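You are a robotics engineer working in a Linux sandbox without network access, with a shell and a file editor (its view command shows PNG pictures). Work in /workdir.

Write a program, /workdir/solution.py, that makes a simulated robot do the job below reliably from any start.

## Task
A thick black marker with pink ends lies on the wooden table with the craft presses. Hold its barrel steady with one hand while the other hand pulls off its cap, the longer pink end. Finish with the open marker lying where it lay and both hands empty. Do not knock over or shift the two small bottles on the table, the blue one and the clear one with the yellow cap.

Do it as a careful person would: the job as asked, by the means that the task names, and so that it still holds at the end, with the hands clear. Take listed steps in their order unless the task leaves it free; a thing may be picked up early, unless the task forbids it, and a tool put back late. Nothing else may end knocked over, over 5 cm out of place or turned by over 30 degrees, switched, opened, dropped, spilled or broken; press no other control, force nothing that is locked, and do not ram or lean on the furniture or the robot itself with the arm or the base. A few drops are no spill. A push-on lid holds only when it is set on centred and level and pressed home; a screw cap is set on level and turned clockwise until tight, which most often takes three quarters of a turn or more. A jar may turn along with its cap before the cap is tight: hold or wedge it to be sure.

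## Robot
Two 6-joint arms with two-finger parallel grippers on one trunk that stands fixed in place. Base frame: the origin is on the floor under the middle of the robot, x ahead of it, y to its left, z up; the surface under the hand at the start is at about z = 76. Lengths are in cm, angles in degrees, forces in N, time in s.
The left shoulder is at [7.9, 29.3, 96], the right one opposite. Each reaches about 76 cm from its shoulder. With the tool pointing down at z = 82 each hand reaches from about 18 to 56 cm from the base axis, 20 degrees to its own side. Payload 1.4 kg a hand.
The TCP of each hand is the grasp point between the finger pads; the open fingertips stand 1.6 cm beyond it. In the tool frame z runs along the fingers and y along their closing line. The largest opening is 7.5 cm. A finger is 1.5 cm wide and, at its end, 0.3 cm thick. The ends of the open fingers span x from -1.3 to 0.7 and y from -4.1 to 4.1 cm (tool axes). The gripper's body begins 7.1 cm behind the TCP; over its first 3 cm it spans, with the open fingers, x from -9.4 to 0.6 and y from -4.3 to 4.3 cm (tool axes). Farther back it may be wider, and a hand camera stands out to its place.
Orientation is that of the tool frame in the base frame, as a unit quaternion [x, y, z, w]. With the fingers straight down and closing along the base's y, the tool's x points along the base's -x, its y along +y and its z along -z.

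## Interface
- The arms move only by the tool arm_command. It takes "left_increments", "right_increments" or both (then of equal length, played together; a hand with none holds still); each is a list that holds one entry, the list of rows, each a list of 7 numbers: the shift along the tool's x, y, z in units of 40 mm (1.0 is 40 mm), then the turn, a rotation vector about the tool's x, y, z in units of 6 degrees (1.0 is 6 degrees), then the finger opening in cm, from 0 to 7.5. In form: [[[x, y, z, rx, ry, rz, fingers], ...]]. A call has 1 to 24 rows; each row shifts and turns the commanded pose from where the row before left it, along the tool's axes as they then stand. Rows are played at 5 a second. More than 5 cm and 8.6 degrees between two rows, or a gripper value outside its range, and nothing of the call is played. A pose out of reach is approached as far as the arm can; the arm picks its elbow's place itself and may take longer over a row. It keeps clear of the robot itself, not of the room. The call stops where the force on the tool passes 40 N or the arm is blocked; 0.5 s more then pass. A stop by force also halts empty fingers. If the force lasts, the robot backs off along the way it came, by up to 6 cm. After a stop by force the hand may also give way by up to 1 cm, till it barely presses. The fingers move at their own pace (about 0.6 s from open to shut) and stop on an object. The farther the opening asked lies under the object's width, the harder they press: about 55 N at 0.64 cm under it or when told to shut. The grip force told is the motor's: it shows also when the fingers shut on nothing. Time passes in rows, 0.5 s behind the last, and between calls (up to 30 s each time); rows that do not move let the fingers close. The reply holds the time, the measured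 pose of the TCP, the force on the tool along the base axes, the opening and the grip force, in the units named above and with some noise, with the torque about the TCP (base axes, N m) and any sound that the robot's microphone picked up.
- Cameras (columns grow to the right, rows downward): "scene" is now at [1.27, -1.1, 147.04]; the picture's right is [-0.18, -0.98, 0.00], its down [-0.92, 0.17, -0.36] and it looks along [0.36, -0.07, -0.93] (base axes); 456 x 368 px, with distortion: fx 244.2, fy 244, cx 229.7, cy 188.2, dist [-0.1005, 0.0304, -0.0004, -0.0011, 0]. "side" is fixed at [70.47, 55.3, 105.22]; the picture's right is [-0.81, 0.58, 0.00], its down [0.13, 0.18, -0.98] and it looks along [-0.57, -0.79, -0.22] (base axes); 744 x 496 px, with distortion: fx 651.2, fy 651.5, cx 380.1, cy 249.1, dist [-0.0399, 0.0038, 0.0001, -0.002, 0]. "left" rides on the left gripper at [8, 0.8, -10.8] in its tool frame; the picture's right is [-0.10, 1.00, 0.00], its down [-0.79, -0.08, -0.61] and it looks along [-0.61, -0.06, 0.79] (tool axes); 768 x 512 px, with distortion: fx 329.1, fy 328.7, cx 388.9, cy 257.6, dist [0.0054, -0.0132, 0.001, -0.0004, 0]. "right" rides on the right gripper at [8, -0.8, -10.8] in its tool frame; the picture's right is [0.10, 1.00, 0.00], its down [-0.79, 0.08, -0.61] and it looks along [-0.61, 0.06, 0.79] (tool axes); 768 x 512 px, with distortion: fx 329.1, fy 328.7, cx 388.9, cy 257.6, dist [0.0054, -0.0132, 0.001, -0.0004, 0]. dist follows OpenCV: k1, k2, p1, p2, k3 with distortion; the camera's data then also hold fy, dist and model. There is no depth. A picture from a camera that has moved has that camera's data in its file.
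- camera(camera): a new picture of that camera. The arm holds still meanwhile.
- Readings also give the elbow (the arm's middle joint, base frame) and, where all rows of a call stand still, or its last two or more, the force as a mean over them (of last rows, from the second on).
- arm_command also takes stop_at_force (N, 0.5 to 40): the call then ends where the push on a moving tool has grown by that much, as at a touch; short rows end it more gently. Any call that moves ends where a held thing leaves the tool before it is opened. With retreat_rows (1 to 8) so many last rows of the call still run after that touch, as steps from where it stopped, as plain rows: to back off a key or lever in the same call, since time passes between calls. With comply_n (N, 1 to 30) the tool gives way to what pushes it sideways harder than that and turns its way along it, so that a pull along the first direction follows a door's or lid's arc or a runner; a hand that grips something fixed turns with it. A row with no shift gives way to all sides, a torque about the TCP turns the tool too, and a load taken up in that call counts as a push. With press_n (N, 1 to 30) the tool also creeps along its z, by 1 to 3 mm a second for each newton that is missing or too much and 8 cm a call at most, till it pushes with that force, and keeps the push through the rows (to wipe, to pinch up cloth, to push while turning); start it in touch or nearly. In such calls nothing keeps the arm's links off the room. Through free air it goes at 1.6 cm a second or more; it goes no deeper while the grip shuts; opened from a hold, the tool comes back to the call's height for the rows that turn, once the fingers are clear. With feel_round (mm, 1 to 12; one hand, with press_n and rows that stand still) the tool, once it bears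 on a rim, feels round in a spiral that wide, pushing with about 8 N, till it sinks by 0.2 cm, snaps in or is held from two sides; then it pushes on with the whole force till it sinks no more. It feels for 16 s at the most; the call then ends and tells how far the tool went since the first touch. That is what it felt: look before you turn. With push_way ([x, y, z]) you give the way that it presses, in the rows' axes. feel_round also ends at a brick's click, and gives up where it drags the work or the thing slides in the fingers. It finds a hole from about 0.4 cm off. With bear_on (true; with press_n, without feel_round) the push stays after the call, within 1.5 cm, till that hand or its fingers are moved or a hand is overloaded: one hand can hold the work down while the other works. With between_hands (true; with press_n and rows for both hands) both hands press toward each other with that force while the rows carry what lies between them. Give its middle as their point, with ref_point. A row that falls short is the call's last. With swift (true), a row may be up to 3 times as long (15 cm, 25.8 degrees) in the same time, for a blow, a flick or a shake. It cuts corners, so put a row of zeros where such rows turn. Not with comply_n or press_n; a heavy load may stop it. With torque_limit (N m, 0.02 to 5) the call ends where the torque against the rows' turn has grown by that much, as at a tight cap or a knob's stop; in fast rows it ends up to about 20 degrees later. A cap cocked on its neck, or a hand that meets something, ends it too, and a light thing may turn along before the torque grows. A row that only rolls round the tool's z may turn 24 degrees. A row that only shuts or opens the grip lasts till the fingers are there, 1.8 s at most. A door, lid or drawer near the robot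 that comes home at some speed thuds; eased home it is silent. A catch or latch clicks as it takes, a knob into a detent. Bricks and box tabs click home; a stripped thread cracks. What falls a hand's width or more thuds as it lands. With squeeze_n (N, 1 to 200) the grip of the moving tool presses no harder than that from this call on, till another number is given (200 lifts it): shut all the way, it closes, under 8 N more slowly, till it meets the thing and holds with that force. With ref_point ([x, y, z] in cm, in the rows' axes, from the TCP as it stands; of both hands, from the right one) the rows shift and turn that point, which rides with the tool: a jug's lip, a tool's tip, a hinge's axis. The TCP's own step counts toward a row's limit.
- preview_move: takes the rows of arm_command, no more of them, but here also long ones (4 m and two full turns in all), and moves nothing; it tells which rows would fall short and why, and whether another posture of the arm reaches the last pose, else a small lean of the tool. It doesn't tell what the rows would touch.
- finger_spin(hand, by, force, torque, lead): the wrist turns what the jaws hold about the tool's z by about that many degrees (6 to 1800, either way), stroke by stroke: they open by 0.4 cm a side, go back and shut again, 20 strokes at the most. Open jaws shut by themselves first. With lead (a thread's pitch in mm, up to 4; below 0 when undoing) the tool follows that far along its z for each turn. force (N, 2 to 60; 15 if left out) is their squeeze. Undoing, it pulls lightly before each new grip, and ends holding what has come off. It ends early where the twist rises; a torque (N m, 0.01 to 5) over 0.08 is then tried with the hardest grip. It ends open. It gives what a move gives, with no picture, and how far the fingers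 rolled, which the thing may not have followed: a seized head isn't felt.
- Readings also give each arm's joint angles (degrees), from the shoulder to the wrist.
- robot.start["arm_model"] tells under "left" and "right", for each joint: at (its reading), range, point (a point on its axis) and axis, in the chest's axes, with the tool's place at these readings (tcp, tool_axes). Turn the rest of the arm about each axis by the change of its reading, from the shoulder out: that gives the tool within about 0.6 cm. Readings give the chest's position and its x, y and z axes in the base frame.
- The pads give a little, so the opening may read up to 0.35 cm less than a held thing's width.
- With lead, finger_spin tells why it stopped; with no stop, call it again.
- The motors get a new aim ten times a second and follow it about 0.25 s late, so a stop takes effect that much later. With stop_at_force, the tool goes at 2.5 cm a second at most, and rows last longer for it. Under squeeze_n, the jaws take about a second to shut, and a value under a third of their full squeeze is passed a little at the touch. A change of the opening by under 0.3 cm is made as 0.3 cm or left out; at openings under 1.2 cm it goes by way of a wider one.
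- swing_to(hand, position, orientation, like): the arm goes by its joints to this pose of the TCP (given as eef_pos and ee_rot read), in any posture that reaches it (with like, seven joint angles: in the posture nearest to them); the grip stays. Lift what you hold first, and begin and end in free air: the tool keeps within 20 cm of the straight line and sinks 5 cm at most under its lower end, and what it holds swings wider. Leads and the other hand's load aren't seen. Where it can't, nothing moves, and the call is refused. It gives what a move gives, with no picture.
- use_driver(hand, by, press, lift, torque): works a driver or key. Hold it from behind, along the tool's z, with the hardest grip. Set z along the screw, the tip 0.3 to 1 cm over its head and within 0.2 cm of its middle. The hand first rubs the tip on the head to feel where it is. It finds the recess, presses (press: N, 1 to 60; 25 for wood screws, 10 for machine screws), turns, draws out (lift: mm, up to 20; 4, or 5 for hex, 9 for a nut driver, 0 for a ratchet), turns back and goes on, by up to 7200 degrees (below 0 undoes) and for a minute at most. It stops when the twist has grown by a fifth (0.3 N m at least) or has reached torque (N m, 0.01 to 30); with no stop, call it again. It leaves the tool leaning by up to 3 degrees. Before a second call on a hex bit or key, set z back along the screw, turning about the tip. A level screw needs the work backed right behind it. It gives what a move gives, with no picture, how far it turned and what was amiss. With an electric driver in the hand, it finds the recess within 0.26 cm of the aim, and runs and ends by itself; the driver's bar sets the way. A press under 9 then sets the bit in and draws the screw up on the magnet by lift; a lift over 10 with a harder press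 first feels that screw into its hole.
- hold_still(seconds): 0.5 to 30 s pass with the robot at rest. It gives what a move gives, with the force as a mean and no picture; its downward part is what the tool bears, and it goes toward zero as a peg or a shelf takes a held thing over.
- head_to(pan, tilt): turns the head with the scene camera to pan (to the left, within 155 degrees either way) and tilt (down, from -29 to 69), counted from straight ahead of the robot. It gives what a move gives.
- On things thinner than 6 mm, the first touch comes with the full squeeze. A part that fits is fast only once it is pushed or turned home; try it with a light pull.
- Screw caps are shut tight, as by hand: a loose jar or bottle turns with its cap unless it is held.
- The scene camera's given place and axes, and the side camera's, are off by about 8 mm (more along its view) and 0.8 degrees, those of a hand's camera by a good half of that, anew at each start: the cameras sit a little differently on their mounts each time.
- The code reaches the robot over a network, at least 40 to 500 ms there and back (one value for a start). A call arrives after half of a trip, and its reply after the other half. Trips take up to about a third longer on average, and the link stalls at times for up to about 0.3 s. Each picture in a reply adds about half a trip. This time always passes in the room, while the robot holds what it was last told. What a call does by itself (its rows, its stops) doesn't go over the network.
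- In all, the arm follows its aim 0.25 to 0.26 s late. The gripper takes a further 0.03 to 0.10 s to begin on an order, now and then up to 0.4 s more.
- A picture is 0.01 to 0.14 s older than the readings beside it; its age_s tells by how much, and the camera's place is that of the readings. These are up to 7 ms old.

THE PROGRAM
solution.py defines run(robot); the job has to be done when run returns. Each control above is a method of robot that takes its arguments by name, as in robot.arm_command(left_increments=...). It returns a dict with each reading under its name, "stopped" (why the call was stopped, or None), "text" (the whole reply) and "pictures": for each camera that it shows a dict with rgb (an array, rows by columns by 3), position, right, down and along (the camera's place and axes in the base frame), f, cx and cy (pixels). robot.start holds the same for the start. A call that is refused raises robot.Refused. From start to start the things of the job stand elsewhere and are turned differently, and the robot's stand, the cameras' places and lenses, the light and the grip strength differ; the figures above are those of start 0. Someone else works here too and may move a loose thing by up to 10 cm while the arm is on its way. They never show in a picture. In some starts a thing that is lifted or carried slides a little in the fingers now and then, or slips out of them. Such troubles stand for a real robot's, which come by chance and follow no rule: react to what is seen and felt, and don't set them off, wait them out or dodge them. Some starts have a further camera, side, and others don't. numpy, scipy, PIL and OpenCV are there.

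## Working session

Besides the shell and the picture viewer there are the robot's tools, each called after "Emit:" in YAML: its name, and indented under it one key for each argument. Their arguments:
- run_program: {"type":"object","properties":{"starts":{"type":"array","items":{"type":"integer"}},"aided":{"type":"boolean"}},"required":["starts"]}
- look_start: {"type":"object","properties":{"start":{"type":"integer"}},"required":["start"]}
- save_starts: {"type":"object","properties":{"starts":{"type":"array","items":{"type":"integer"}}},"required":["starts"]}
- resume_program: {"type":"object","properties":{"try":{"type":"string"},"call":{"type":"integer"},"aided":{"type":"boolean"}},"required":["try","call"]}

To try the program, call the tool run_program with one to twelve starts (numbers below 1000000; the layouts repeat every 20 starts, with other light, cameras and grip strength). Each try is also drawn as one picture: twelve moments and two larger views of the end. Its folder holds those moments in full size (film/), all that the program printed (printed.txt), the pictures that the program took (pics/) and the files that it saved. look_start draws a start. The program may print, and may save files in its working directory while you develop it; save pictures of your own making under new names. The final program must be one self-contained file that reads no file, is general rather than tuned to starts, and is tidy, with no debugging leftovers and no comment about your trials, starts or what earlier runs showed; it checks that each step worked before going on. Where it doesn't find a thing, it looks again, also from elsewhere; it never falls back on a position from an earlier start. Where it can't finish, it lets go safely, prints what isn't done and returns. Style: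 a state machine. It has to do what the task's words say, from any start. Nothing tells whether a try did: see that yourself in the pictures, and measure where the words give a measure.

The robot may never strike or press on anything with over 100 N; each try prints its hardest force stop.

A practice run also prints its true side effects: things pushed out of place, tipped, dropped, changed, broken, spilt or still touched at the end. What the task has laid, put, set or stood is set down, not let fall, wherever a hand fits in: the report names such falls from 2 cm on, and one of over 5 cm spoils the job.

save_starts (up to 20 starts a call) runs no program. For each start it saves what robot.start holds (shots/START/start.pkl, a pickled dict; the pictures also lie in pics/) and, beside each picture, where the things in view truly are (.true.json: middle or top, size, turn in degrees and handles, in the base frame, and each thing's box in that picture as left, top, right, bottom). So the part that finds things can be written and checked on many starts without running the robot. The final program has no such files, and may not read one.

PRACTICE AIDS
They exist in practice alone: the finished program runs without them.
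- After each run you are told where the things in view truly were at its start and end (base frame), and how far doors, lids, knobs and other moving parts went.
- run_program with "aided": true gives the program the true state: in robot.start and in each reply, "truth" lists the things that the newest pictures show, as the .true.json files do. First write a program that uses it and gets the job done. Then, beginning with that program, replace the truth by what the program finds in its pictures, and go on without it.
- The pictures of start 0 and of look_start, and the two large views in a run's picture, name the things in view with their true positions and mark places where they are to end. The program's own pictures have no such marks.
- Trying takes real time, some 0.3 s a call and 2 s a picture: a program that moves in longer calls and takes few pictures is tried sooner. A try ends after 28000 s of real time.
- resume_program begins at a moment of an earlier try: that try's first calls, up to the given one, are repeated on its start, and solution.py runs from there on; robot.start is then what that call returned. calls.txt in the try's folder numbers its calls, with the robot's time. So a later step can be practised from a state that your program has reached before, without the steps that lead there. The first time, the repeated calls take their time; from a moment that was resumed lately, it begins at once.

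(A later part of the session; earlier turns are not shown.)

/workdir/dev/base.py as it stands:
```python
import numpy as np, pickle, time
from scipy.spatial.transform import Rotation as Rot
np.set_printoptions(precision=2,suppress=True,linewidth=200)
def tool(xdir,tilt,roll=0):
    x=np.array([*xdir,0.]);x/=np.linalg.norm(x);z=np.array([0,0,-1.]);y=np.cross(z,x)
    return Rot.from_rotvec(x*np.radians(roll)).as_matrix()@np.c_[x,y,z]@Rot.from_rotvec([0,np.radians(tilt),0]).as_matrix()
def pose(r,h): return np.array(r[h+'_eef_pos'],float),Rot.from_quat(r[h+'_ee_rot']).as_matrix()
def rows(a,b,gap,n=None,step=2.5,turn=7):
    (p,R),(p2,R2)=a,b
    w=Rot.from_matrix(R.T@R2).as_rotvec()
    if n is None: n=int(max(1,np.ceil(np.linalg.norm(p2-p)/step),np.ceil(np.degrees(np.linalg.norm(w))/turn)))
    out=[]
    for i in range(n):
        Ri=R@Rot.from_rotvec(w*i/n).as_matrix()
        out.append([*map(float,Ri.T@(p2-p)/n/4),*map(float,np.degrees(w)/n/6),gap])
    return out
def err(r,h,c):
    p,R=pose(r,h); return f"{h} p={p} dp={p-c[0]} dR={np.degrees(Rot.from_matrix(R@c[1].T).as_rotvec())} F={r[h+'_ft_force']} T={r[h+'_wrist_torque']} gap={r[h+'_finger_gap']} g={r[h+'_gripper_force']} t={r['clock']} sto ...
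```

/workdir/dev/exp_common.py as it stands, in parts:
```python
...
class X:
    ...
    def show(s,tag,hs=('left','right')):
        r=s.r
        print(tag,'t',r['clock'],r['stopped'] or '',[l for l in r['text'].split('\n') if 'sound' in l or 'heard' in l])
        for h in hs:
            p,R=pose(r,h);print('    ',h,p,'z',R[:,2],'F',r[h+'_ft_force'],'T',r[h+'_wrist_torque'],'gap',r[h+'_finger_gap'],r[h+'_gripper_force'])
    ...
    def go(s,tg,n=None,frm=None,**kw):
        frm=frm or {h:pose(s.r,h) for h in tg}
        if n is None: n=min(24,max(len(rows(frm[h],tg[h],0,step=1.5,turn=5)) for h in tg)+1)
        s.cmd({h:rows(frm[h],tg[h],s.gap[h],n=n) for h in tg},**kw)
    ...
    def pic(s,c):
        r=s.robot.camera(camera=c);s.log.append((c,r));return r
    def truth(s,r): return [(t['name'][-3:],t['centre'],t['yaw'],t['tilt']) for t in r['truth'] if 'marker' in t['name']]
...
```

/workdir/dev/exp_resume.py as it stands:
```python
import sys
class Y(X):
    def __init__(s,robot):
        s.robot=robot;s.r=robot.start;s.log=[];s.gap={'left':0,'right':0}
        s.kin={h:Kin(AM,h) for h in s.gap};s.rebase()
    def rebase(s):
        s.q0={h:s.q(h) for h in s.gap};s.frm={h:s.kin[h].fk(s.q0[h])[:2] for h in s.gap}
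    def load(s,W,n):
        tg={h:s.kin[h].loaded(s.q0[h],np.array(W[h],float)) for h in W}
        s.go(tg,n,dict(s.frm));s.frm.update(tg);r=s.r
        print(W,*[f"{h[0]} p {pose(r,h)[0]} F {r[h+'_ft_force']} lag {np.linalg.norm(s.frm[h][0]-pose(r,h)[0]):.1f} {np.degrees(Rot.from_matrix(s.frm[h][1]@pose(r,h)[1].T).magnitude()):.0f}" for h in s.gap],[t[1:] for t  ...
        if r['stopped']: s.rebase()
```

```bash
cd /workdir; cat $(ls -d runs/* | tail -1)/dev.txt | sed 's/ T \[[^]]*\]//' | cut -c1-290
```

```text
{'right': [0, 0, -18]} l p [38.09  6.7  78.64] F [1.6, -1.3, -0.2] lag 0.0 0 r p [37.71 -2.63 78.08] F [2.7, 1.0, 14.9] lag 8.5 16 [([37.9, 1.1, 77.0], 179.0, 90), ([38.1, 6.2, 77.0], 179.0, 90)]  
{'left': [0, 4, 0]} l p [38.2   6.96 78.58] F [1.3, -3.5, -0.7] lag 1.8 4 r p [37.68 -2.61 78.07] F [1.6, 1.4, 17.0] lag 8.4 16 [([37.9, 1.1, 77.0], 179.0, 90), ([38.0, 6.2, 77.0], 179.0, 90)]  
{'left': [0, 6, 0]} l p [38.17  7.07 78.56] F [2.5, -4.9, -0.2] lag 2.7 6 r p [37.68 -2.59 78.06] F [1.3, 0.3, 16.6] lag 8.4 16 [([37.9, 1.1, 77.0], 179.0, 90), ([38.0, 6.3, 77.0], 179.0, 90)]  
{'left': [0, 8, 0]} l p [38.09  7.15 78.53] F [0.4, -6.7, -0.4] lag 3.6 8 r p [37.7  -2.57 78.06] F [-1.8, -0.2, 16.8] lag 8.5 16 [([37.9, 1.2, 77.0], 179.0, 90), ([38.0, 6.3, 77.0], 179.0, 89)]  
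{'left': [0, 10, 0]} l p [38.04  7.34 78.48] F [0.5, -7.9, -0.3] lag 4.4 10 r p [37.69 -2.48 78.03] F [-1.4, 0.1, 15.7] lag 8.5 16 [([37.9, 1.3, 77.0], 179.0, 90), ([38.0, 6.4, 77.0], 179.0, 89)]  
{'left': [0, 12, 0]} l p [37.97  7.61 78.48] F [3.9, -8.2, -0.3] lag 5.2 11 r p [37.7  -2.28 78.05] F [-1.6, 0.9, 14.5] lag 8.6 16 [([37.9, 1.6, 77.0], 179.0, 90), ([37.9, 6.7, 77.0], 179.0, 89)]  
{'left': [0, 14, 0]} l p [37.88  7.83 78.42] F [2.6, -8.6, 0.3] lag 5.9 13 r p [37.74 -2.14 78.03] F [-1.0, 2.2, 15.2] lag 8.7 16 [([37.8, 1.7, 77.0], 180.0, 90), ([37.9, 6.8, 77.0], 180.0, 89)]  
{'left': [0, 16, 0]} l p [37.78  8.19 78.4 ] F [-0.6, -9.8, 1.9] lag 6.6 15 r p [37.7  -1.84 78.04] F [-1.4, 2.3, 13.3] lag 8.9 17 [([37.8, 2.1, 77.0], -180.0, 90), ([37.8, 7.2, 77.0], 180.0, 89)]  
{'left': [0, 18, 0]} l p [37.7  8.5 78.4] F [2.2, -11.9, 1.7] lag 7.3 16 r p [37.68 -1.58 78.06] F [-1.6, 3.7, 13.3] lag 9.1 17 [([37.7, 2.3, 77.0], -180.0, 90), ([37.7, 7.5, 77.0], -180.0, 89)]  
{'left': [0, 20, 0]} l p [37.64  8.76 78.4 ] F [1.5, -12.5, 2.6] lag 8.0 18 r p [37.66 -1.36 78.02] F [-1.4, 5.4, 12.6] lag 9.2 18 [([37.7, 2.6, 77.0], -179.0, 90), ([37.6, 7.7, 77.0], -179.0, 89)]  
{'left': [0, 22, 0]} l p [37.49  9.11 78.35] F [-1.0, -10.0, 4.4] lag 8.6 19 r p [37.65 -1.04 78.04] F [-0.6, 5.3, 11.2] lag 9.4 18 [([37.6, 2.9, 77.0], -179.0, 90), ([37.5, 8.1, 77.0], -179.0, 89)]  
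{'left': [0, 24, 0]} l p [37.45  9.4  78.35] F [2.2, -15.0, 4.4] lag 9.3 21 r p [37.62 -0.82 78.  ] F [-0.9, 6.5, 10.5] lag 9.5 19 [([37.6, 3.2, 77.0], -179.0, 90), ([37.4, 8.3, 77.0], -179.0, 89)]  
still t 44.5  []
     left [37.44  9.42 78.35] z [-0.03 -0.58 -0.81] F [2.4, -14.0, 3.6] gap 1.98 58.6
     right [37.62 -0.8  78.  ] z [-0.03  0.67 -0.74] F [-0.8, 8.1, 10.6] gap 1.79 59.2
[('ker', [37.6, 3.2, 77.0], -179.0, 90), ('cap', [37.4, 8.3, 77.0], -179.0, 89)]
relax t 48.3  []
     left [37.31  8.89 78.63] z [-0.03 -0.59 -0.81] F [1.7, -0.5, 0.2] gap 1.98 58.7
     right [37.61 -0.21 78.36] z [-0.03  0.69 -0.73] F [-0.8, -0.8, 0.4] gap 1.79 58.9
[('ker', [37.4, 3.4, 77.0], -178.0, 90), ('cap', [37.2, 8.5, 77.0], -178.0, 90)]
```

```bash
cd /workdir; cat dev/base.py dev/vis.py dev/exp_common.py dev/am3.py dev/exp_resume.py > solution.py; cat >> solution.py <<'E'
def run(robot):
    sys.stdout=open('dev.txt','w')
    x=Y(robot);H=('left','right')
    x.gap['right']=2.4
    x.load({'right':[0,0,0]},2)
    x.load({'right':[0,0,-16]},6)
    x.gap['right']=0
    x.load({'right':[0,0,-16]},3)
    for F in range(6,40,2):
        x.load({'left':[0,F,0]},4)
        if 'pop' in x.r['text'] or x.r['stopped'] or pose(x.r,'right')[0][1]>-1: break
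    x.r=robot.hold_still(seconds=1);x.show('still');print(x.truth(x.r))
    for c in('left','right','side'): x.pic(c)
    x.go({h:pose(x.r,h) for h in H},8,dict(x.frm));x.show('relax');print(x.truth(x.r))
    sys.stdout.close();sys.stdout=sys.__stdout__
E
```

```text
(no output)
```

Emit:
resume_program:
  try: "005_start3"
  call: 14
  aided: true

```text
start 3: the program ran to its end; ended at 53 s after 20 calls; force stops 0; side effects: wrap pot marker1 is still touched; wrap pot marker1/cap is still touched; picture: runs/007_start3/film.png
truly, at the start (base frame, cm): art marker middle [38.0, 1.1, 77.0], turned 180.0 degrees; ink refill bottle middle [45.7, -41.4, 82.4], turned 154.0 degrees; sample bottle middle [44.0, 20.0, 80.1], turned 180.0 degrees; lid middle [44.0, 20.0, 83.8], turned 180.0 degrees; marker cap middle [38.0, 6.2, 77.0], turned 180.0 degrees; gift tag middle [57.0, 21.0, 76.0], turned -94.0 degrees; stamp card middle [57.0, 33.0, 76.0], turned -89.0 degrees; mushroom postcard middle [60.0, 7.5, 76.0], turned -180.0 degrees; lid middle [45.7, -41.4, 88.3], turned 154.0 degrees; gift tag middle [68.0, 21.0, 76.0], turned -85.0 degrees; cat postcard middle [60.0, -5.0, 76.0], turned 179.0 degrees; carded strawberry bag middle [60.0, -19.5, 76.2], turned -91.0 degrees; red ink pad middle [56.0, 48.0, 76.7], turned -90.0 degrees; stamp card middle [68.0, 33.0, 76.0], turned -93.0 degrees; carded bear bag middle [60.0, -32.0, 76.2], turned -92.0 degrees
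truly, at the end (base frame, cm): art marker middle [36.9, 4.0, 77.0], turned -177.0 degrees; ink refill bottle middle [45.7, -41.4, 82.4], turned 154.0 degrees; sample bottle middle [44.0, 20.0, 80.1], turned 180.0 degrees; marker cap middle [36.7, 9.1, 77.1], turned -178.0 degrees; lid middle [44.0, 20.0, 83.8], turned 180.0 degrees; gift tag middle [57.0, 21.0, 76.0], turned -94.0 degrees; cat postcard middle [60.0, -5.0, 76.0], turned 179.0 degrees; mushroom postcard middle [60.0, 7.5, 76.0], turned -180.0 degrees; carded strawberry bag middle [60.0, -19.5, 76.2], turned -91.0 degrees; stamp card middle [57.0, 33.0, 76.0], turned -89.0 degrees; gift tag middle [68.0, 21.0, 76.0], turned -85.0 degrees; stamp card middle [68.0, 33.0, 76.0], turned -93.0 degrees; carded bear bag middle [60.0, -32.0, 76.2], turned -92.0 degrees; red ink pad middle [56.0, 48.0, 76.7], turned -90.0 degrees; lid middle [45.7, -41.4, 88.3], turned 154.0 degrees
```

```bash
cd /workdir; cat $(ls -d runs/* | tail -1)/dev.txt | sed 's/ T \[[^]]*\]//' | cut -c1-290
```

```text
{'right': [0, 0, 0]} l p [38.09  6.69 78.65] F [1.6, -1.2, -0.2] lag 0.0 0 r p [37.93 -2.3  78.41] F [2.3, 0.3, -0.4] lag 0.0 0 [([38.0, 1.1, 77.0], 179.0, 90), ([38.1, 6.2, 77.0], 179.0, 90)]  
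{'right': [0, 0, -16]} l p [38.04  6.67 78.67] F [2.0, -0.4, 0.7] lag 0.1 0 r p [37.45 -3.27 77.57] F [-0.1, 0.2, 15.0] lag 6.7 12 [([37.9, 1.1, 77.0], 179.0, 90), ([38.0, 6.2, 77.0], 179.0, 90)]  
{'right': [0, 0, -16]} l p [38.01  6.68 78.66] F [1.3, -1.5, -0.2] lag 0.1 0 r p [37.64 -3.26 77.56] F [-1.4, -1.3, 14.2] lag 6.8 12 [([37.9, 1.1, 77.0], 179.0, 90), ([38.0, 6.2, 77.0], 179.0, 90)]  
{'left': [0, 6, 0]} l p [38.05  7.01 78.54] F [0.2, -3.9, -0.3] lag 2.7 6 r p [37.64 -3.26 77.56] F [-1.2, -0.8, 13.8] lag 6.8 12 [([37.9, 1.1, 77.0], 179.0, 90), ([37.9, 6.2, 77.0], 179.0, 90)]  
{'left': [0, 8, 0]} l p [38.03  7.13 78.53] F [0.7, -7.5, -0.3] lag 3.6 8 r p [37.64 -3.25 77.56] F [-1.4, 0.1, 13.0] lag 6.8 12 [([37.8, 1.1, 77.0], 179.0, 90), ([37.9, 6.2, 77.1], 179.0, 90)]  
{'left': [0, 10, 0]} l p [37.93  7.23 78.51] F [0.4, -7.4, 0.1] lag 4.5 10 r p [37.66 -3.22 77.55] F [-1.5, 0.2, 13.3] lag 6.8 12 [([37.8, 1.2, 77.0], 179.0, 90), ([37.9, 6.3, 77.1], 179.0, 89)]  
{'left': [0, 12, 0]} l p [37.86  7.45 78.52] F [1.9, -8.4, -1.4] lag 5.3 12 r p [37.66 -3.08 77.54] F [0.4, 0.5, 12.1] lag 6.9 13 [([37.8, 1.4, 77.0], 180.0, 90), ([37.8, 6.5, 77.1], 179.0, 89)]  
{'left': [0, 14, 0]} l p [37.76  7.88 78.48] F [-0.4, -9.0, 1.2] lag 5.9 13 r p [37.64 -2.78 77.53] F [-1.0, 1.1, 13.0] lag 7.0 13 [([37.7, 1.8, 77.0], 180.0, 90), ([37.7, 6.9, 77.1], 180.0, 89)]  
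{'left': [0, 16, 0]} l p [37.64  8.27 78.44] F [3.5, -9.9, 0.7] lag 6.5 14 r p [37.63 -2.43 77.52] F [-0.6, 1.9, 10.7] lag 7.2 14 [([37.7, 2.2, 77.0], -180.0, 90), ([37.6, 7.3, 77.1], -180.0, 90)]  
{'left': [0, 18, 0]} l p [37.52  8.69 78.4 ] F [0.2, -11.1, 2.1] lag 7.0 16 r p [37.58 -2.09 77.51] F [-1.5, 3.8, 12.1] lag 7.4 14 [([37.6, 2.5, 77.0], -179.0, 90), ([37.5, 7.7, 77.0], -179.0, 90)]  
{'left': [0, 20, 0]} l p [37.42  8.96 78.39] F [3.1, -12.8, 1.8] lag 7.8 17 r p [37.56 -1.83 77.52] F [0.9, 5.2, 10.3] lag 7.6 15 [([37.5, 2.8, 77.0], -179.0, 90), ([37.4, 7.9, 77.0], -179.0, 90)]  
{'left': [0, 22, 0]} l p [37.26  9.3  78.36] F [-0.4, -12.1, 2.6] lag 8.4 19 r p [37.47 -1.56 77.51] F [-0.5, 6.2, 7.7] lag 7.7 15 [([37.4, 3.1, 77.0], -178.0, 90), ([37.3, 8.2, 77.0], -179.0, 90)]  
{'left': [0, 24, 0]} l p [37.17  9.48 78.34] F [2.1, -13.9, 5.0] lag 9.1 20 r p [37.42 -1.41 77.53] F [-1.5, 7.7, 8.8] lag 7.8 15 [([37.3, 3.3, 77.0], -178.0, 90), ([37.2, 8.4, 77.0], -178.0, 90)]  
{'left': [0, 26, 0]} l p [37.02  9.85 78.32] F [-3.7, -13.5, 5.5] lag 9.7 21 r p [37.34 -1.13 77.52] F [-0.5, 7.5, 8.8] lag 7.9 16 [([37.2, 3.6, 77.0], -178.0, 90), ([37.0, 8.7, 77.1], -178.0, 90)]  
{'left': [0, 28, 0]} l p [36.96 10.06 78.28] F [-2.1, -16.7, 6.2] lag 10.5 23 r p [37.33 -0.96 77.52] F [-0.7, 8.7, 8.4] lag 8.1 16 [([37.1, 3.8, 77.0], -178.0, 90), ([36.9, 8.9, 77.0], -178.0, 90)]  
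still t 49.0  []
     left [36.9  10.15 78.27] z [-0.04 -0.56 -0.83] F [-1.2, -16.0, 7.3] gap 1.98 59.3
     right [37.28 -0.88 77.52] z [-0.03  0.66 -0.75] F [-1.1, 8.0, 7.9] gap 1.84 59.2
[('ker', [37.1, 3.9, 77.0], -178.0, 90), ('cap', [36.9, 9.0, 77.0], -178.0, 90)]
relax t 52.9  []
     left [36.86  9.62 78.61] z [-0.04 -0.58 -0.82] F [0.9, -0.5, 1.4] gap 1.98 59.1
     right [37.28 -0.36 77.83] z [-0.03  0.67 -0.74] F [2.9, 2.9, -0.6] gap 1.84 59.8
[('ker', [36.9, 4.0, 77.0], -177.0, 90), ('cap', [36.7, 9.1, 77.1], -178.0, 90)]
```

```bash
cd /workdir; ls; ls dev runs; cat dev/base.py dev/vis.py
```

```text
dev
pics
runs
shots
solution.py
start0
dev:
am3.py
base.py
exp_common.py
exp_resume.py
kin.py
mont.py
t1.py
t2.py
t3.py
t4.py
t5.py
t6.py
t7.py
t8.py
t9.py
vis.py

runs:
002_start0
003_start0
004_start0
004_start3
004_start9
005_start3
006_start3
007_start3
import numpy as np, pickle, time
from scipy.spatial.transform import Rotation as Rot
np.set_printoptions(precision=2,suppress=True,linewidth=200)
def tool(xdir,tilt,roll=0):
    x=np.array([*xdir,0.]);x/=np.linalg.norm(x);z=np.array([0,0,-1.]);y=np.cross(z,x)
    return Rot.from_rotvec(x*np.radians(roll)).as_matrix()@np.c_[x,y,z]@Rot.from_rotvec([0,np.radians(tilt),0]).as_matrix()
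def pose(r,h): return np.array(r[h+'_eef_pos'],float),Rot.from_quat(r[h+'_ee_rot']).as_matrix()
def rows(a,b,gap,n=None,step=2.5,turn=7):
    (p,R),(p2,R2)=a,b
    w=Rot.from_matrix(R.T@R2).as_rotvec()
    if n is None: n=int(max(1,np.ceil(np.linalg.norm(p2-p)/step),np.ceil(np.degrees(np.linalg.norm(w))/turn)))
    out=[]
    for i in range(n):
        Ri=R@Rot.from_rotvec(w*i/n).as_matrix()
        out.append([*map(float,Ri.T@(p2-p)/n/4),*map(float,np.degrees(w)/n/6),gap])
    return out
def err(r,h,c):
    p,R=pose(r,h); return f"{h} p={p} dp={p-c[0]} dR={np.degrees(Rot.from_matrix(R@c[1].T).as_rotvec())} F={r[h+'_ft_force']} T={r[h+'_wrist_torque']} gap={r[h+'_finger_gap']} g={r[h+'_gripper_force']} t={r['clock']} stop={r['stopped']}"
import cv2
from scipy import ndimage
from scipy.optimize import least_squares
UP=np.array([0,0,1.])
def unit(v): return np.asarray(v,float)/np.linalg.norm(v)
class View:
    def __init__(s,p):
        s.rgb=p['rgb'];s.pos=np.array(p['position'],float)
        s.R=Rot.from_matrix(np.array([p['right'],p['down'],p['along']],float).T).as_matrix()
        s.K=np.array([[p['f'],0,p['cx']],[0,p.get('fy',p['f']),p['cy']],[0,0,1.]]);s.dist=np.array(p.get('dist',np.zeros(5)),float)
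    def px(s,P): return cv2.projectPoints((np.asarray(P,float).reshape(-1,3)-s.pos)@s.R,np.zeros(3),np.zeros(3),s.K,s.dist)[0].reshape(-1,2)
    def norm(s,uv): return cv2.undistortPoints(np.asarray(uv,float).reshape(-1,1,2),s.K,s.dist).reshape(-1,2)
def apex(rgb,uv):
    u,v=np.round(uv).astype(int)
    g=cv2.GaussianBlur(rgb[v-40:v+60,u-45:u+46,0].astype(np.float32),(0,0),0.8)
    lo=np.percentile(g,8);hi=np.percentile(g[:60],60)
    big=cv2.resize(g,None,fx=4,fy=4,interpolation=cv2.INTER_LINEAR)
    n,lab=cv2.connectedComponents((big<0.6*lo+0.4*hi).astype(np.uint8))
    bot=lab[-1][lab[-1]>0]
    if not len(bot): return None
    m=lab==np.bincount(bot).argmax()
    top=np.argmax(m.any(1))
    if top==0 or top+64>=len(m) or m[top+32].sum()>4*17: return None
    return np.array([(np.nonzero(m[top+12])[0].mean()+.5)/4-.5+u-45,top/4-.5+v-40])
def calib(V,p,R,gap):
    tips=p+np.array([[.6,-gap/2-.19,1.6],[.6,gap/2+.19,1.6]])@R.T
    a=[apex(V.rgb,x) for x in V.px(tips)]
    if any(x is None for x in a): return None
    r=least_squares(lambda d:(V.px(tips-R@d)-a).ravel(),np.zeros(3))
    return r.x
def pinkmap(rgb):
    im=rgb.astype(np.float32)
    r,g,b=im[...,0],im[...,1],im[...,2]
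    wood=(r>g*1.08)&(g>b*1.15)&(g>60)&(r<g*1.7)&(r<250)
    w=np.median(im[wood],0)
    n=np.cross(w,[1,1,1]);n/=-n[1]
    return cv2.GaussianBlur(im@n.astype(np.float32),(0,0),0.6)
def blobs(V):
    p=pinkmap(V.rgb);n,lab,st,cen=cv2.connectedComponentsWithStats((p>16).astype(np.uint8));out=[]
    for i in range(1,n):
        x,y,w,h,a=st[i]
        if a<8 or x<4 or y<4 or x+w+4>p.shape[1] or y+h+4>p.shape[0]: continue
        sub=p[y-4:y+h+4,x-4:x+w+4];m=lab[y-4:y+h+4,x-4:x+w+4]==i
        core=ndimage.binary_erosion(m,iterations=2)
        lev=np.median(sub[core]) if core.sum()>4 else sub[m].max()
        big=cv2.resize(sub*ndimage.binary_dilation(m,iterations=2),None,fx=4,fy=4,interpolation=cv2.INTER_LINEAR)
        cs=cv2.findContours((big>lev/2).astype(np.uint8),cv2.RETR_EXTERNAL,cv2.CHAIN_APPROX_NONE)[0]
        if not cs: continue
        c=max(cs,key=len)[:,0];c=c[np.linspace(0,len(c),60,endpoint=False).astype(int)]
        out.append((cen[i],V.norm((c+.5)/4-.5+[x-4,y-4])))
    return out
ANG=np.linspace(0,2*np.pi,32,endpoint=False)
def sd(pts,o,d,s0,s1,r):
    e1=unit(np.cross(d,[0.9,0.3,0.2]));e2=np.cross(d,e1)
    ring=r*(np.outer(np.cos(ANG),e1)+np.outer(np.sin(ANG),e2))
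    P=np.vstack([o+d*s0+ring,o+d*s1+ring]);q=P[:,:2]/P[:,2:]
    h=q[cv2.convexHull(q.astype(np.float32),returnPoints=False)[:,0]]
    e=np.roll(h,-1,0)-h;n=np.c_[e[:,1],-e[:,0]];n/=np.linalg.norm(n,axis=1)[:,None]+1e-12
    return (pts@n.T-(h*n).sum(1)).max(1)
def resid(o,d,tail,cap):
    t1,c0,rt,rb,rc,bias=1.46,9.31,.91,.91,.982,.22
    cam=-o@d
    a=sd(tail,o,d,0,t1,rt);b=sd(cap,o,d,c0,12.7,rc)
    if cam>t1: a=np.maximum(a,-sd(tail,o,d,t1,c0,rb))
    if cam<c0: b=np.maximum(b,-sd(cap,o,d,t1,c0,rb))
    return np.r_[a,b]*329-bias
def fit(V,o,d):
    B=blobs(V);uv=V.px([o+.7*d,o+11*d])
    best=min(((np.linalg.norm(a[0]-b[0]-uv[0]+uv[1])*2+np.linalg.norm(a[0]-uv[0]),a,b) for a in B for b in B if a is not b),key=lambda x:x[0])
    side=unit(np.cross(UP,d))
    def P(x): return o+x[:3],unit(d+x[3]*side+x[4]*UP)
    def f(x):
        a,b=P(x);return resid((a-V.pos)@V.R,b@V.R,best[1][1],best[2][1])
    r=least_squares(f,np.zeros(5),loss='soft_l1',f_scale=.5,x_scale=[1,1,1,.1,.1])
    return (*P(r.x),r.fun.std())
```

```bash
cd /workdir; cat dev/exp_common.py; cat dev/exp_resume.py; cat solution.py | tail -80
```

```text
IDX=[0,1,3,4,5,6]
class Kin:
    def __init__(s,start,hand):
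        m=start['arm_model'][hand]
        s.at=np.array(m['at'])[IDX]; s.rng=np.array(m['range'])[IDX]
        s.pt=np.array(m['point'])[IDX]+start['chest position']; s.ax=np.array([unit(m['axis'][i]) for i in IDX])
        s.tcp=np.array(m['tcp'])+start['chest position']; s.R=Rot.from_matrix(np.array(m['tool_axes']).T).as_matrix()
    def fk(s,q):
        R=np.eye(3);t=np.zeros(3);pts=[];axs=[]
        for a,p,d in zip(s.ax,s.pt,np.radians(q-s.at)):
            pts.append(R@p+t);axs.append(R@a)
            r=Rot.from_rotvec(a*d).as_matrix()
            t=t+R@(p-r@p);R=R@r
        return R@s.tcp+t,R@s.R,np.array(pts),np.array(axs)
    def loaded(s,q,F,K=np.array([80,80,80,10,10,10.])):
        p,R,pts,axs=s.fk(q)
        tau=np.cross(axs,(p-pts)/100)@F
        return s.fk(q+np.degrees(tau/K))[:2]
class X:
    def __init__(s,robot):
        s.robot=robot;s.r=robot.start;s.log=[];s.off={};s.gap={'left':7.5,'right':7.5}
        s.kin={h:Kin(s.r,h) for h in s.gap}
        c=np.array([t['centre'] for t in robot.start['truth'] if t['name']=='art marker'][0]);s.c=c
        s.M={h:(c-[0,6.0,0.05],np.array([0,1.,0])) for h in s.gap}
        s.S={'left':(11.75,1),'right':(2.5,-1)}
        for h in s.gap: s.cal(h,View(s.r['pictures'][h]))
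    def cal(s,h,V):
        k=calib(V,*pose(s.r,h),s.r[h+'_finger_gap'])
        if k is not None and np.linalg.norm(k)<1.8 and s.r[h+'_finger_gap']>4: s.off.setdefault(h,[]).append(k)
    def q(s,h): return np.array(s.r[h+'_joint angles'])[IDX]
    def show(s,tag,hs=('left','right')):
        r=s.r
        print(tag,'t',r['clock'],r['stopped'] or '',[l for l in r['text'].split('\n') if 'sound' in l or 'heard' in l])
        for h in hs:
            p,R=pose(r,h);print('    ',h,p,'z',R[:,2],'F',r[h+'_ft_force'],'T',r[h+'_wrist_torque'],'gap',r[h+'_finger_gap'],r[h+'_gripper_force'])
    def cmd(s,rws,**kw):
        s.r=s.robot.arm_command(**{h+'_increments':[v] for h,v in rws.items()},**kw);s.log.append((rws,s.r))
    def go(s,tg,n=None,frm=None,**kw):
        frm=frm or {h:pose(s.r,h) for h in tg}
        if n is None: n=min(24,max(len(rows(frm[h],tg[h],0,step=1.5,turn=5)) for h in tg)+1)
        s.cmd({h:rows(frm[h],tg[h],s.gap[h],n=n) for h in tg},**kw)
    def shift(s,ds,n,**kw): s.go({h:(pose(s.r,h)[0]+d,pose(s.r,h)[1]) for h,d in ds.items()},n,**kw)
    def pic(s,c):
        r=s.robot.camera(camera=c);s.log.append((c,r));return r
    def truth(s,r): return [(t['name'][-3:],t['centre'],t['yaw'],t['tilt']) for t in r['truth'] if 'marker' in t['name']]
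    def target(s,h,hgt,out=0,tilt=40):
        o,d=s.M[h];a,sg=s.S[h];up=unit(UP-d*(UP@d));t=np.radians(tilt)
        x=np.cos(t)*sg*d-np.sin(t)*up;z=-np.cos(t)*up-np.sin(t)*sg*d
        return o+d*(a+sg*out)+up*(hgt+1.6*np.cos(t)+.65*np.sin(t)-.95),np.c_[x,np.cross(z,x),z]
    def look(s,h):
        r=s.pic(h);V=View(r['pictures'][h]);p,R=pose(s.r,h);s.cal(h,V)
        V.pos=V.pos+R@np.median(s.off.get(h,[np.zeros(3)]),0)
        o,d,e=fit(V,*s.M[h])
        if e<.6: s.M[h]=(o,d)
        tp,tR=s.target(h,0)
        print('look',h,'o',o,'d',np.degrees(d[[0,2]]),'rms %.2f'%e,'err',tp-p,np.degrees(Rot.from_matrix(tR@R.T).as_rotvec()),s.truth(r)[:1])
import sys
class Y(X):
    def __init__(s,robot):
        s.robot=robot;s.r=robot.start;s.log=[];s.gap={'left':0,'right':0}
        s.kin={h:Kin(AM,h) for h in s.gap};s.rebase()
    def rebase(s):
        s.q0={h:s.q(h) for h in s.gap};s.frm={h:s.kin[h].fk(s.q0[h])[:2] for h in s.gap}
    def load(s,W,n):
        tg={h:s.kin[h].loaded(s.q0[h],np.array(W[h],float)) for h in W}
        s.go(tg,n,dict(s.frm));s.frm.update(tg);r=s.r
        print(W,*[f"{h[0]} p {pose(r,h)[0]} F {r[h+'_ft_force']} lag {np.linalg.norm(s.frm[h][0]-pose(r,h)[0]):.1f} {np.degrees(Rot.from_matrix(s.frm[h][1]@pose(r,h)[1].T).magnitude()):.0f}" for h in s.gap],[t[1:] for t in s.truth(r)],r['stopped'] or '',r.get('heard',''))
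        if r['stopped']: s.rebase()
        s.at=np.array(m['at'])[IDX]; s.rng=np.array(m['range'])[IDX]
        s.pt=np.array(m['point'])[IDX]+start['chest position']; s.ax=np.array([unit(m['axis'][i]) for i in IDX])
        s.tcp=np.array(m['tcp'])+start['chest position']; s.R=Rot.from_matrix(np.array(m['tool_axes']).T).as_matrix()
    def fk(s,q):
        R=np.eye(3);t=np.zeros(3);pts=[];axs=[]
        for a,p,d in zip(s.ax,s.pt,np.radians(q-s.at)):
            pts.append(R@p+t);axs.append(R@a)
            r=Rot.from_rotvec(a*d).as_matrix()
            t=t+R@(p-r@p);R=R@r
        return R@s.tcp+t,R@s.R,np.array(pts),np.array(axs)
    def loaded(s,q,F,K=np.array([80,80,80,10,10,10.])):
        p,R,pts,axs=s.fk(q)
        tau=np.cross(axs,(p-pts)/100)@F
        return s.fk(q+np.degrees(tau/K))[:2]
class X:
    def __init__(s,robot):
        s.robot=robot;s.r=robot.start;s.log=[];s.off={};s.gap={'left':7.5,'right':7.5}
        s.kin={h:Kin(s.r,h) for h in s.gap}
        c=np.array([t['centre'] for t in robot.start['truth'] if t['name']=='art marker'][0]);s.c=c
        s.M={h:(c-[0,6.0,0.05],np.array([0,1.,0])) for h in s.gap}
        s.S={'left':(11.75,1),'right':(2.5,-1)}
        for h in s.gap: s.cal(h,View(s.r['pictures'][h]))
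    def cal(s,h,V):
        k=calib(V,*pose(s.r,h),s.r[h+'_finger_gap'])
        if k is not None and np.linalg.norm(k)<1.8 and s.r[h+'_finger_gap']>4: s.off.setdefault(h,[]).append(k)
    def q(s,h): return np.array(s.r[h+'_joint angles'])[IDX]
    def show(s,tag,hs=('left','right')):
        r=s.r
        print(tag,'t',r['clock'],r['stopped'] or '',[l for l in r['text'].split('\n') if 'sound' in l or 'heard' in l])
        for h in hs:
            p,R=pose(r,h);print('    ',h,p,'z',R[:,2],'F',r[h+'_ft_force'],'T',r[h+'_wrist_torque'],'gap',r[h+'_finger_gap'],r[h+'_gripper_force'])
    def cmd(s,rws,**kw):
        s.r=s.robot.arm_command(**{h+'_increments':[v] for h,v in rws.items()},**kw);s.log.append((rws,s.r))
    def go(s,tg,n=None,frm=None,**kw):
        frm=frm or {h:pose(s.r,h) for h in tg}
        if n is None: n=min(24,max(len(rows(frm[h],tg[h],0,step=1.5,turn=5)) for h in tg)+1)
        s.cmd({h:rows(frm[h],tg[h],s.gap[h],n=n) for h in tg},**kw)
    def shift(s,ds,n,**kw): s.go({h:(pose(s.r,h)[0]+d,pose(s.r,h)[1]) for h,d in ds.items()},n,**kw)
    def pic(s,c):
        r=s.robot.camera(camera=c);s.log.append((c,r));return r
    def truth(s,r): return [(t['name'][-3:],t['centre'],t['yaw'],t['tilt']) for t in r['truth'] if 'marker' in t['name']]
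    def target(s,h,hgt,out=0,tilt=40):
        o,d=s.M[h];a,sg=s.S[h];up=unit(UP-d*(UP@d));t=np.radians(tilt)
        x=np.cos(t)*sg*d-np.sin(t)*up;z=-np.cos(t)*up-np.sin(t)*sg*d
        return o+d*(a+sg*out)+up*(hgt+1.6*np.cos(t)+.65*np.sin(t)-.95),np.c_[x,np.cross(z,x),z]
    def look(s,h):
        r=s.pic(h);V=View(r['pictures'][h]);p,R=pose(s.r,h);s.cal(h,V)
        V.pos=V.pos+R@np.median(s.off.get(h,[np.zeros(3)]),0)
        o,d,e=fit(V,*s.M[h])
        if e<.6: s.M[h]=(o,d)
        tp,tR=s.target(h,0)
        print('look',h,'o',o,'d',np.degrees(d[[0,2]]),'rms %.2f'%e,'err',tp-p,np.degrees(Rot.from_matrix(tR@R.T).as_rotvec()),s.truth(r)[:1])
AM={'arm_model': {'left': {'at': [19.16, 18.05, 0.0, 93.42, 68.28, 90.39, 19.06], 'range': [[-148.0, 173.0], [-88.0, 118.0], [0.0, 0.0], [2.0, 175.0], [-88.0, 88.0], [2.0, 178.0], [-118.0, 118.0]], 'point': [[6.0, 30.0, -4.09], [7.89, 29.34, 0.0], [7.89, 29.34, 0.0], [15.62, 26.66, 25.1], [39.23, 18.45, 21.72], [42.99, 17.15, 14.33], [39.28, 18.46, 10.79]], 'axis': [[0.0, 0.0, -1.0], [0.3283, 0.9446, 0.0], [0.0, 0.0, 0.0], [0.3283, 0.9446, 0.0], [0.3283, 0.9446, 0.0], [0.9446, -0.3283, 0.0044], [-0.0064, -0.005, 1.0]], 'slides': [False, False, False, False, False, False, False], 'tcp': [34.96, 18.53, -2.34], 'tool_axes': [[-1.0, 0.0019, -0.0064], [0.0018, 1.0, 0.0051], [0.0064, 0.005, -1.0]]}, 'right': {'at': [28.01, 10.51, 0.0, 88.55, 80.81, 89.65, 27.97], 'range': [[-148.0, 173.0], [-88.0, 118.0], [0.0, 0.0], [2.0, 175.0], [-88.0, 88.0], [2.0, 178.0], [-118.0, 118.0]], 'point': [[6.0, -30.0, -4.09], [7.76, -29.06, 0.0], [7.76, -29.06, 0.0], [12.02, -26.8, 25.96], [34.21, -14.99, 28.02], [37.72, -13.13, 20.63], [34.22, -14.96, 17.09]], 'axis': [[0.0, 0.0, 1.0], [-0.4696, 0.8829, 0.0], [0.0, 0.0, 0.0], [-0.4696, 0.8829, 0.0], [-0.4696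, 0.8829, 0.0], [-0.8829, -0.4696, -0.0023], [-0.0008, 0.0065, -1.0]], 'slides': [False, False, False, False, False, False, False], 'tcp': [29.81, -14.88, 4.0], 'tool_axes': [[-1.0, -0.0008, 0.0008], [-0.0007, 1.0, 0.0065], [-0.0008, 0.0065, -1.0]]}}, 'chest position': [0.01, -0.0, 96.0]}
import sys
class Y(X):
    def __init__(s,robot):
        s.robot=robot;s.r=robot.start;s.log=[];s.gap={'left':0,'right':0}
        s.kin={h:Kin(AM,h) for h in s.gap};s.rebase()
    def rebase(s):
        s.q0={h:s.q(h) for h in s.gap};s.frm={h:s.kin[h].fk(s.q0[h])[:2] for h in s.gap}
    def load(s,W,n):
        tg={h:s.kin[h].loaded(s.q0[h],np.array(W[h],float)) for h in W}
        s.go(tg,n,dict(s.frm));s.frm.update(tg);r=s.r
        print(W,*[f"{h[0]} p {pose(r,h)[0]} F {r[h+'_ft_force']} lag {np.linalg.norm(s.frm[h][0]-pose(r,h)[0]):.1f} {np.degrees(Rot.from_matrix(s.frm[h][1]@pose(r,h)[1].T).magnitude()):.0f}" for h in s.gap],[t[1:] for t in s.truth(r)],r['stopped'] or '',r.get('heard',''))
        if r['stopped']: s.rebase()
def run(robot):
    sys.stdout=open('dev.txt','w')
    x=Y(robot);H=('left','right')
    x.gap['right']=2.4
    x.load({'right':[0,0,0]},2)
    x.load({'right':[0,0,-16]},6)
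    x.gap['right']=0
    x.load({'right':[0,0,-16]},3)
    for F in range(6,40,2):
        x.load({'left':[0,F,0]},4)
        if 'pop' in x.r['text'] or x.r['stopped'] or pose(x.r,'right')[0][1]>-1: break
    x.r=robot.hold_still(seconds=1);x.show('still');print(x.truth(x.r))
    for c in('left','right','side'): x.pic(c)
    x.go({h:pose(x.r,h) for h in H},8,dict(x.frm));x.show('relax');print(x.truth(x.r))
    sys.stdout.close();sys.stdout=sys.__stdout__
```

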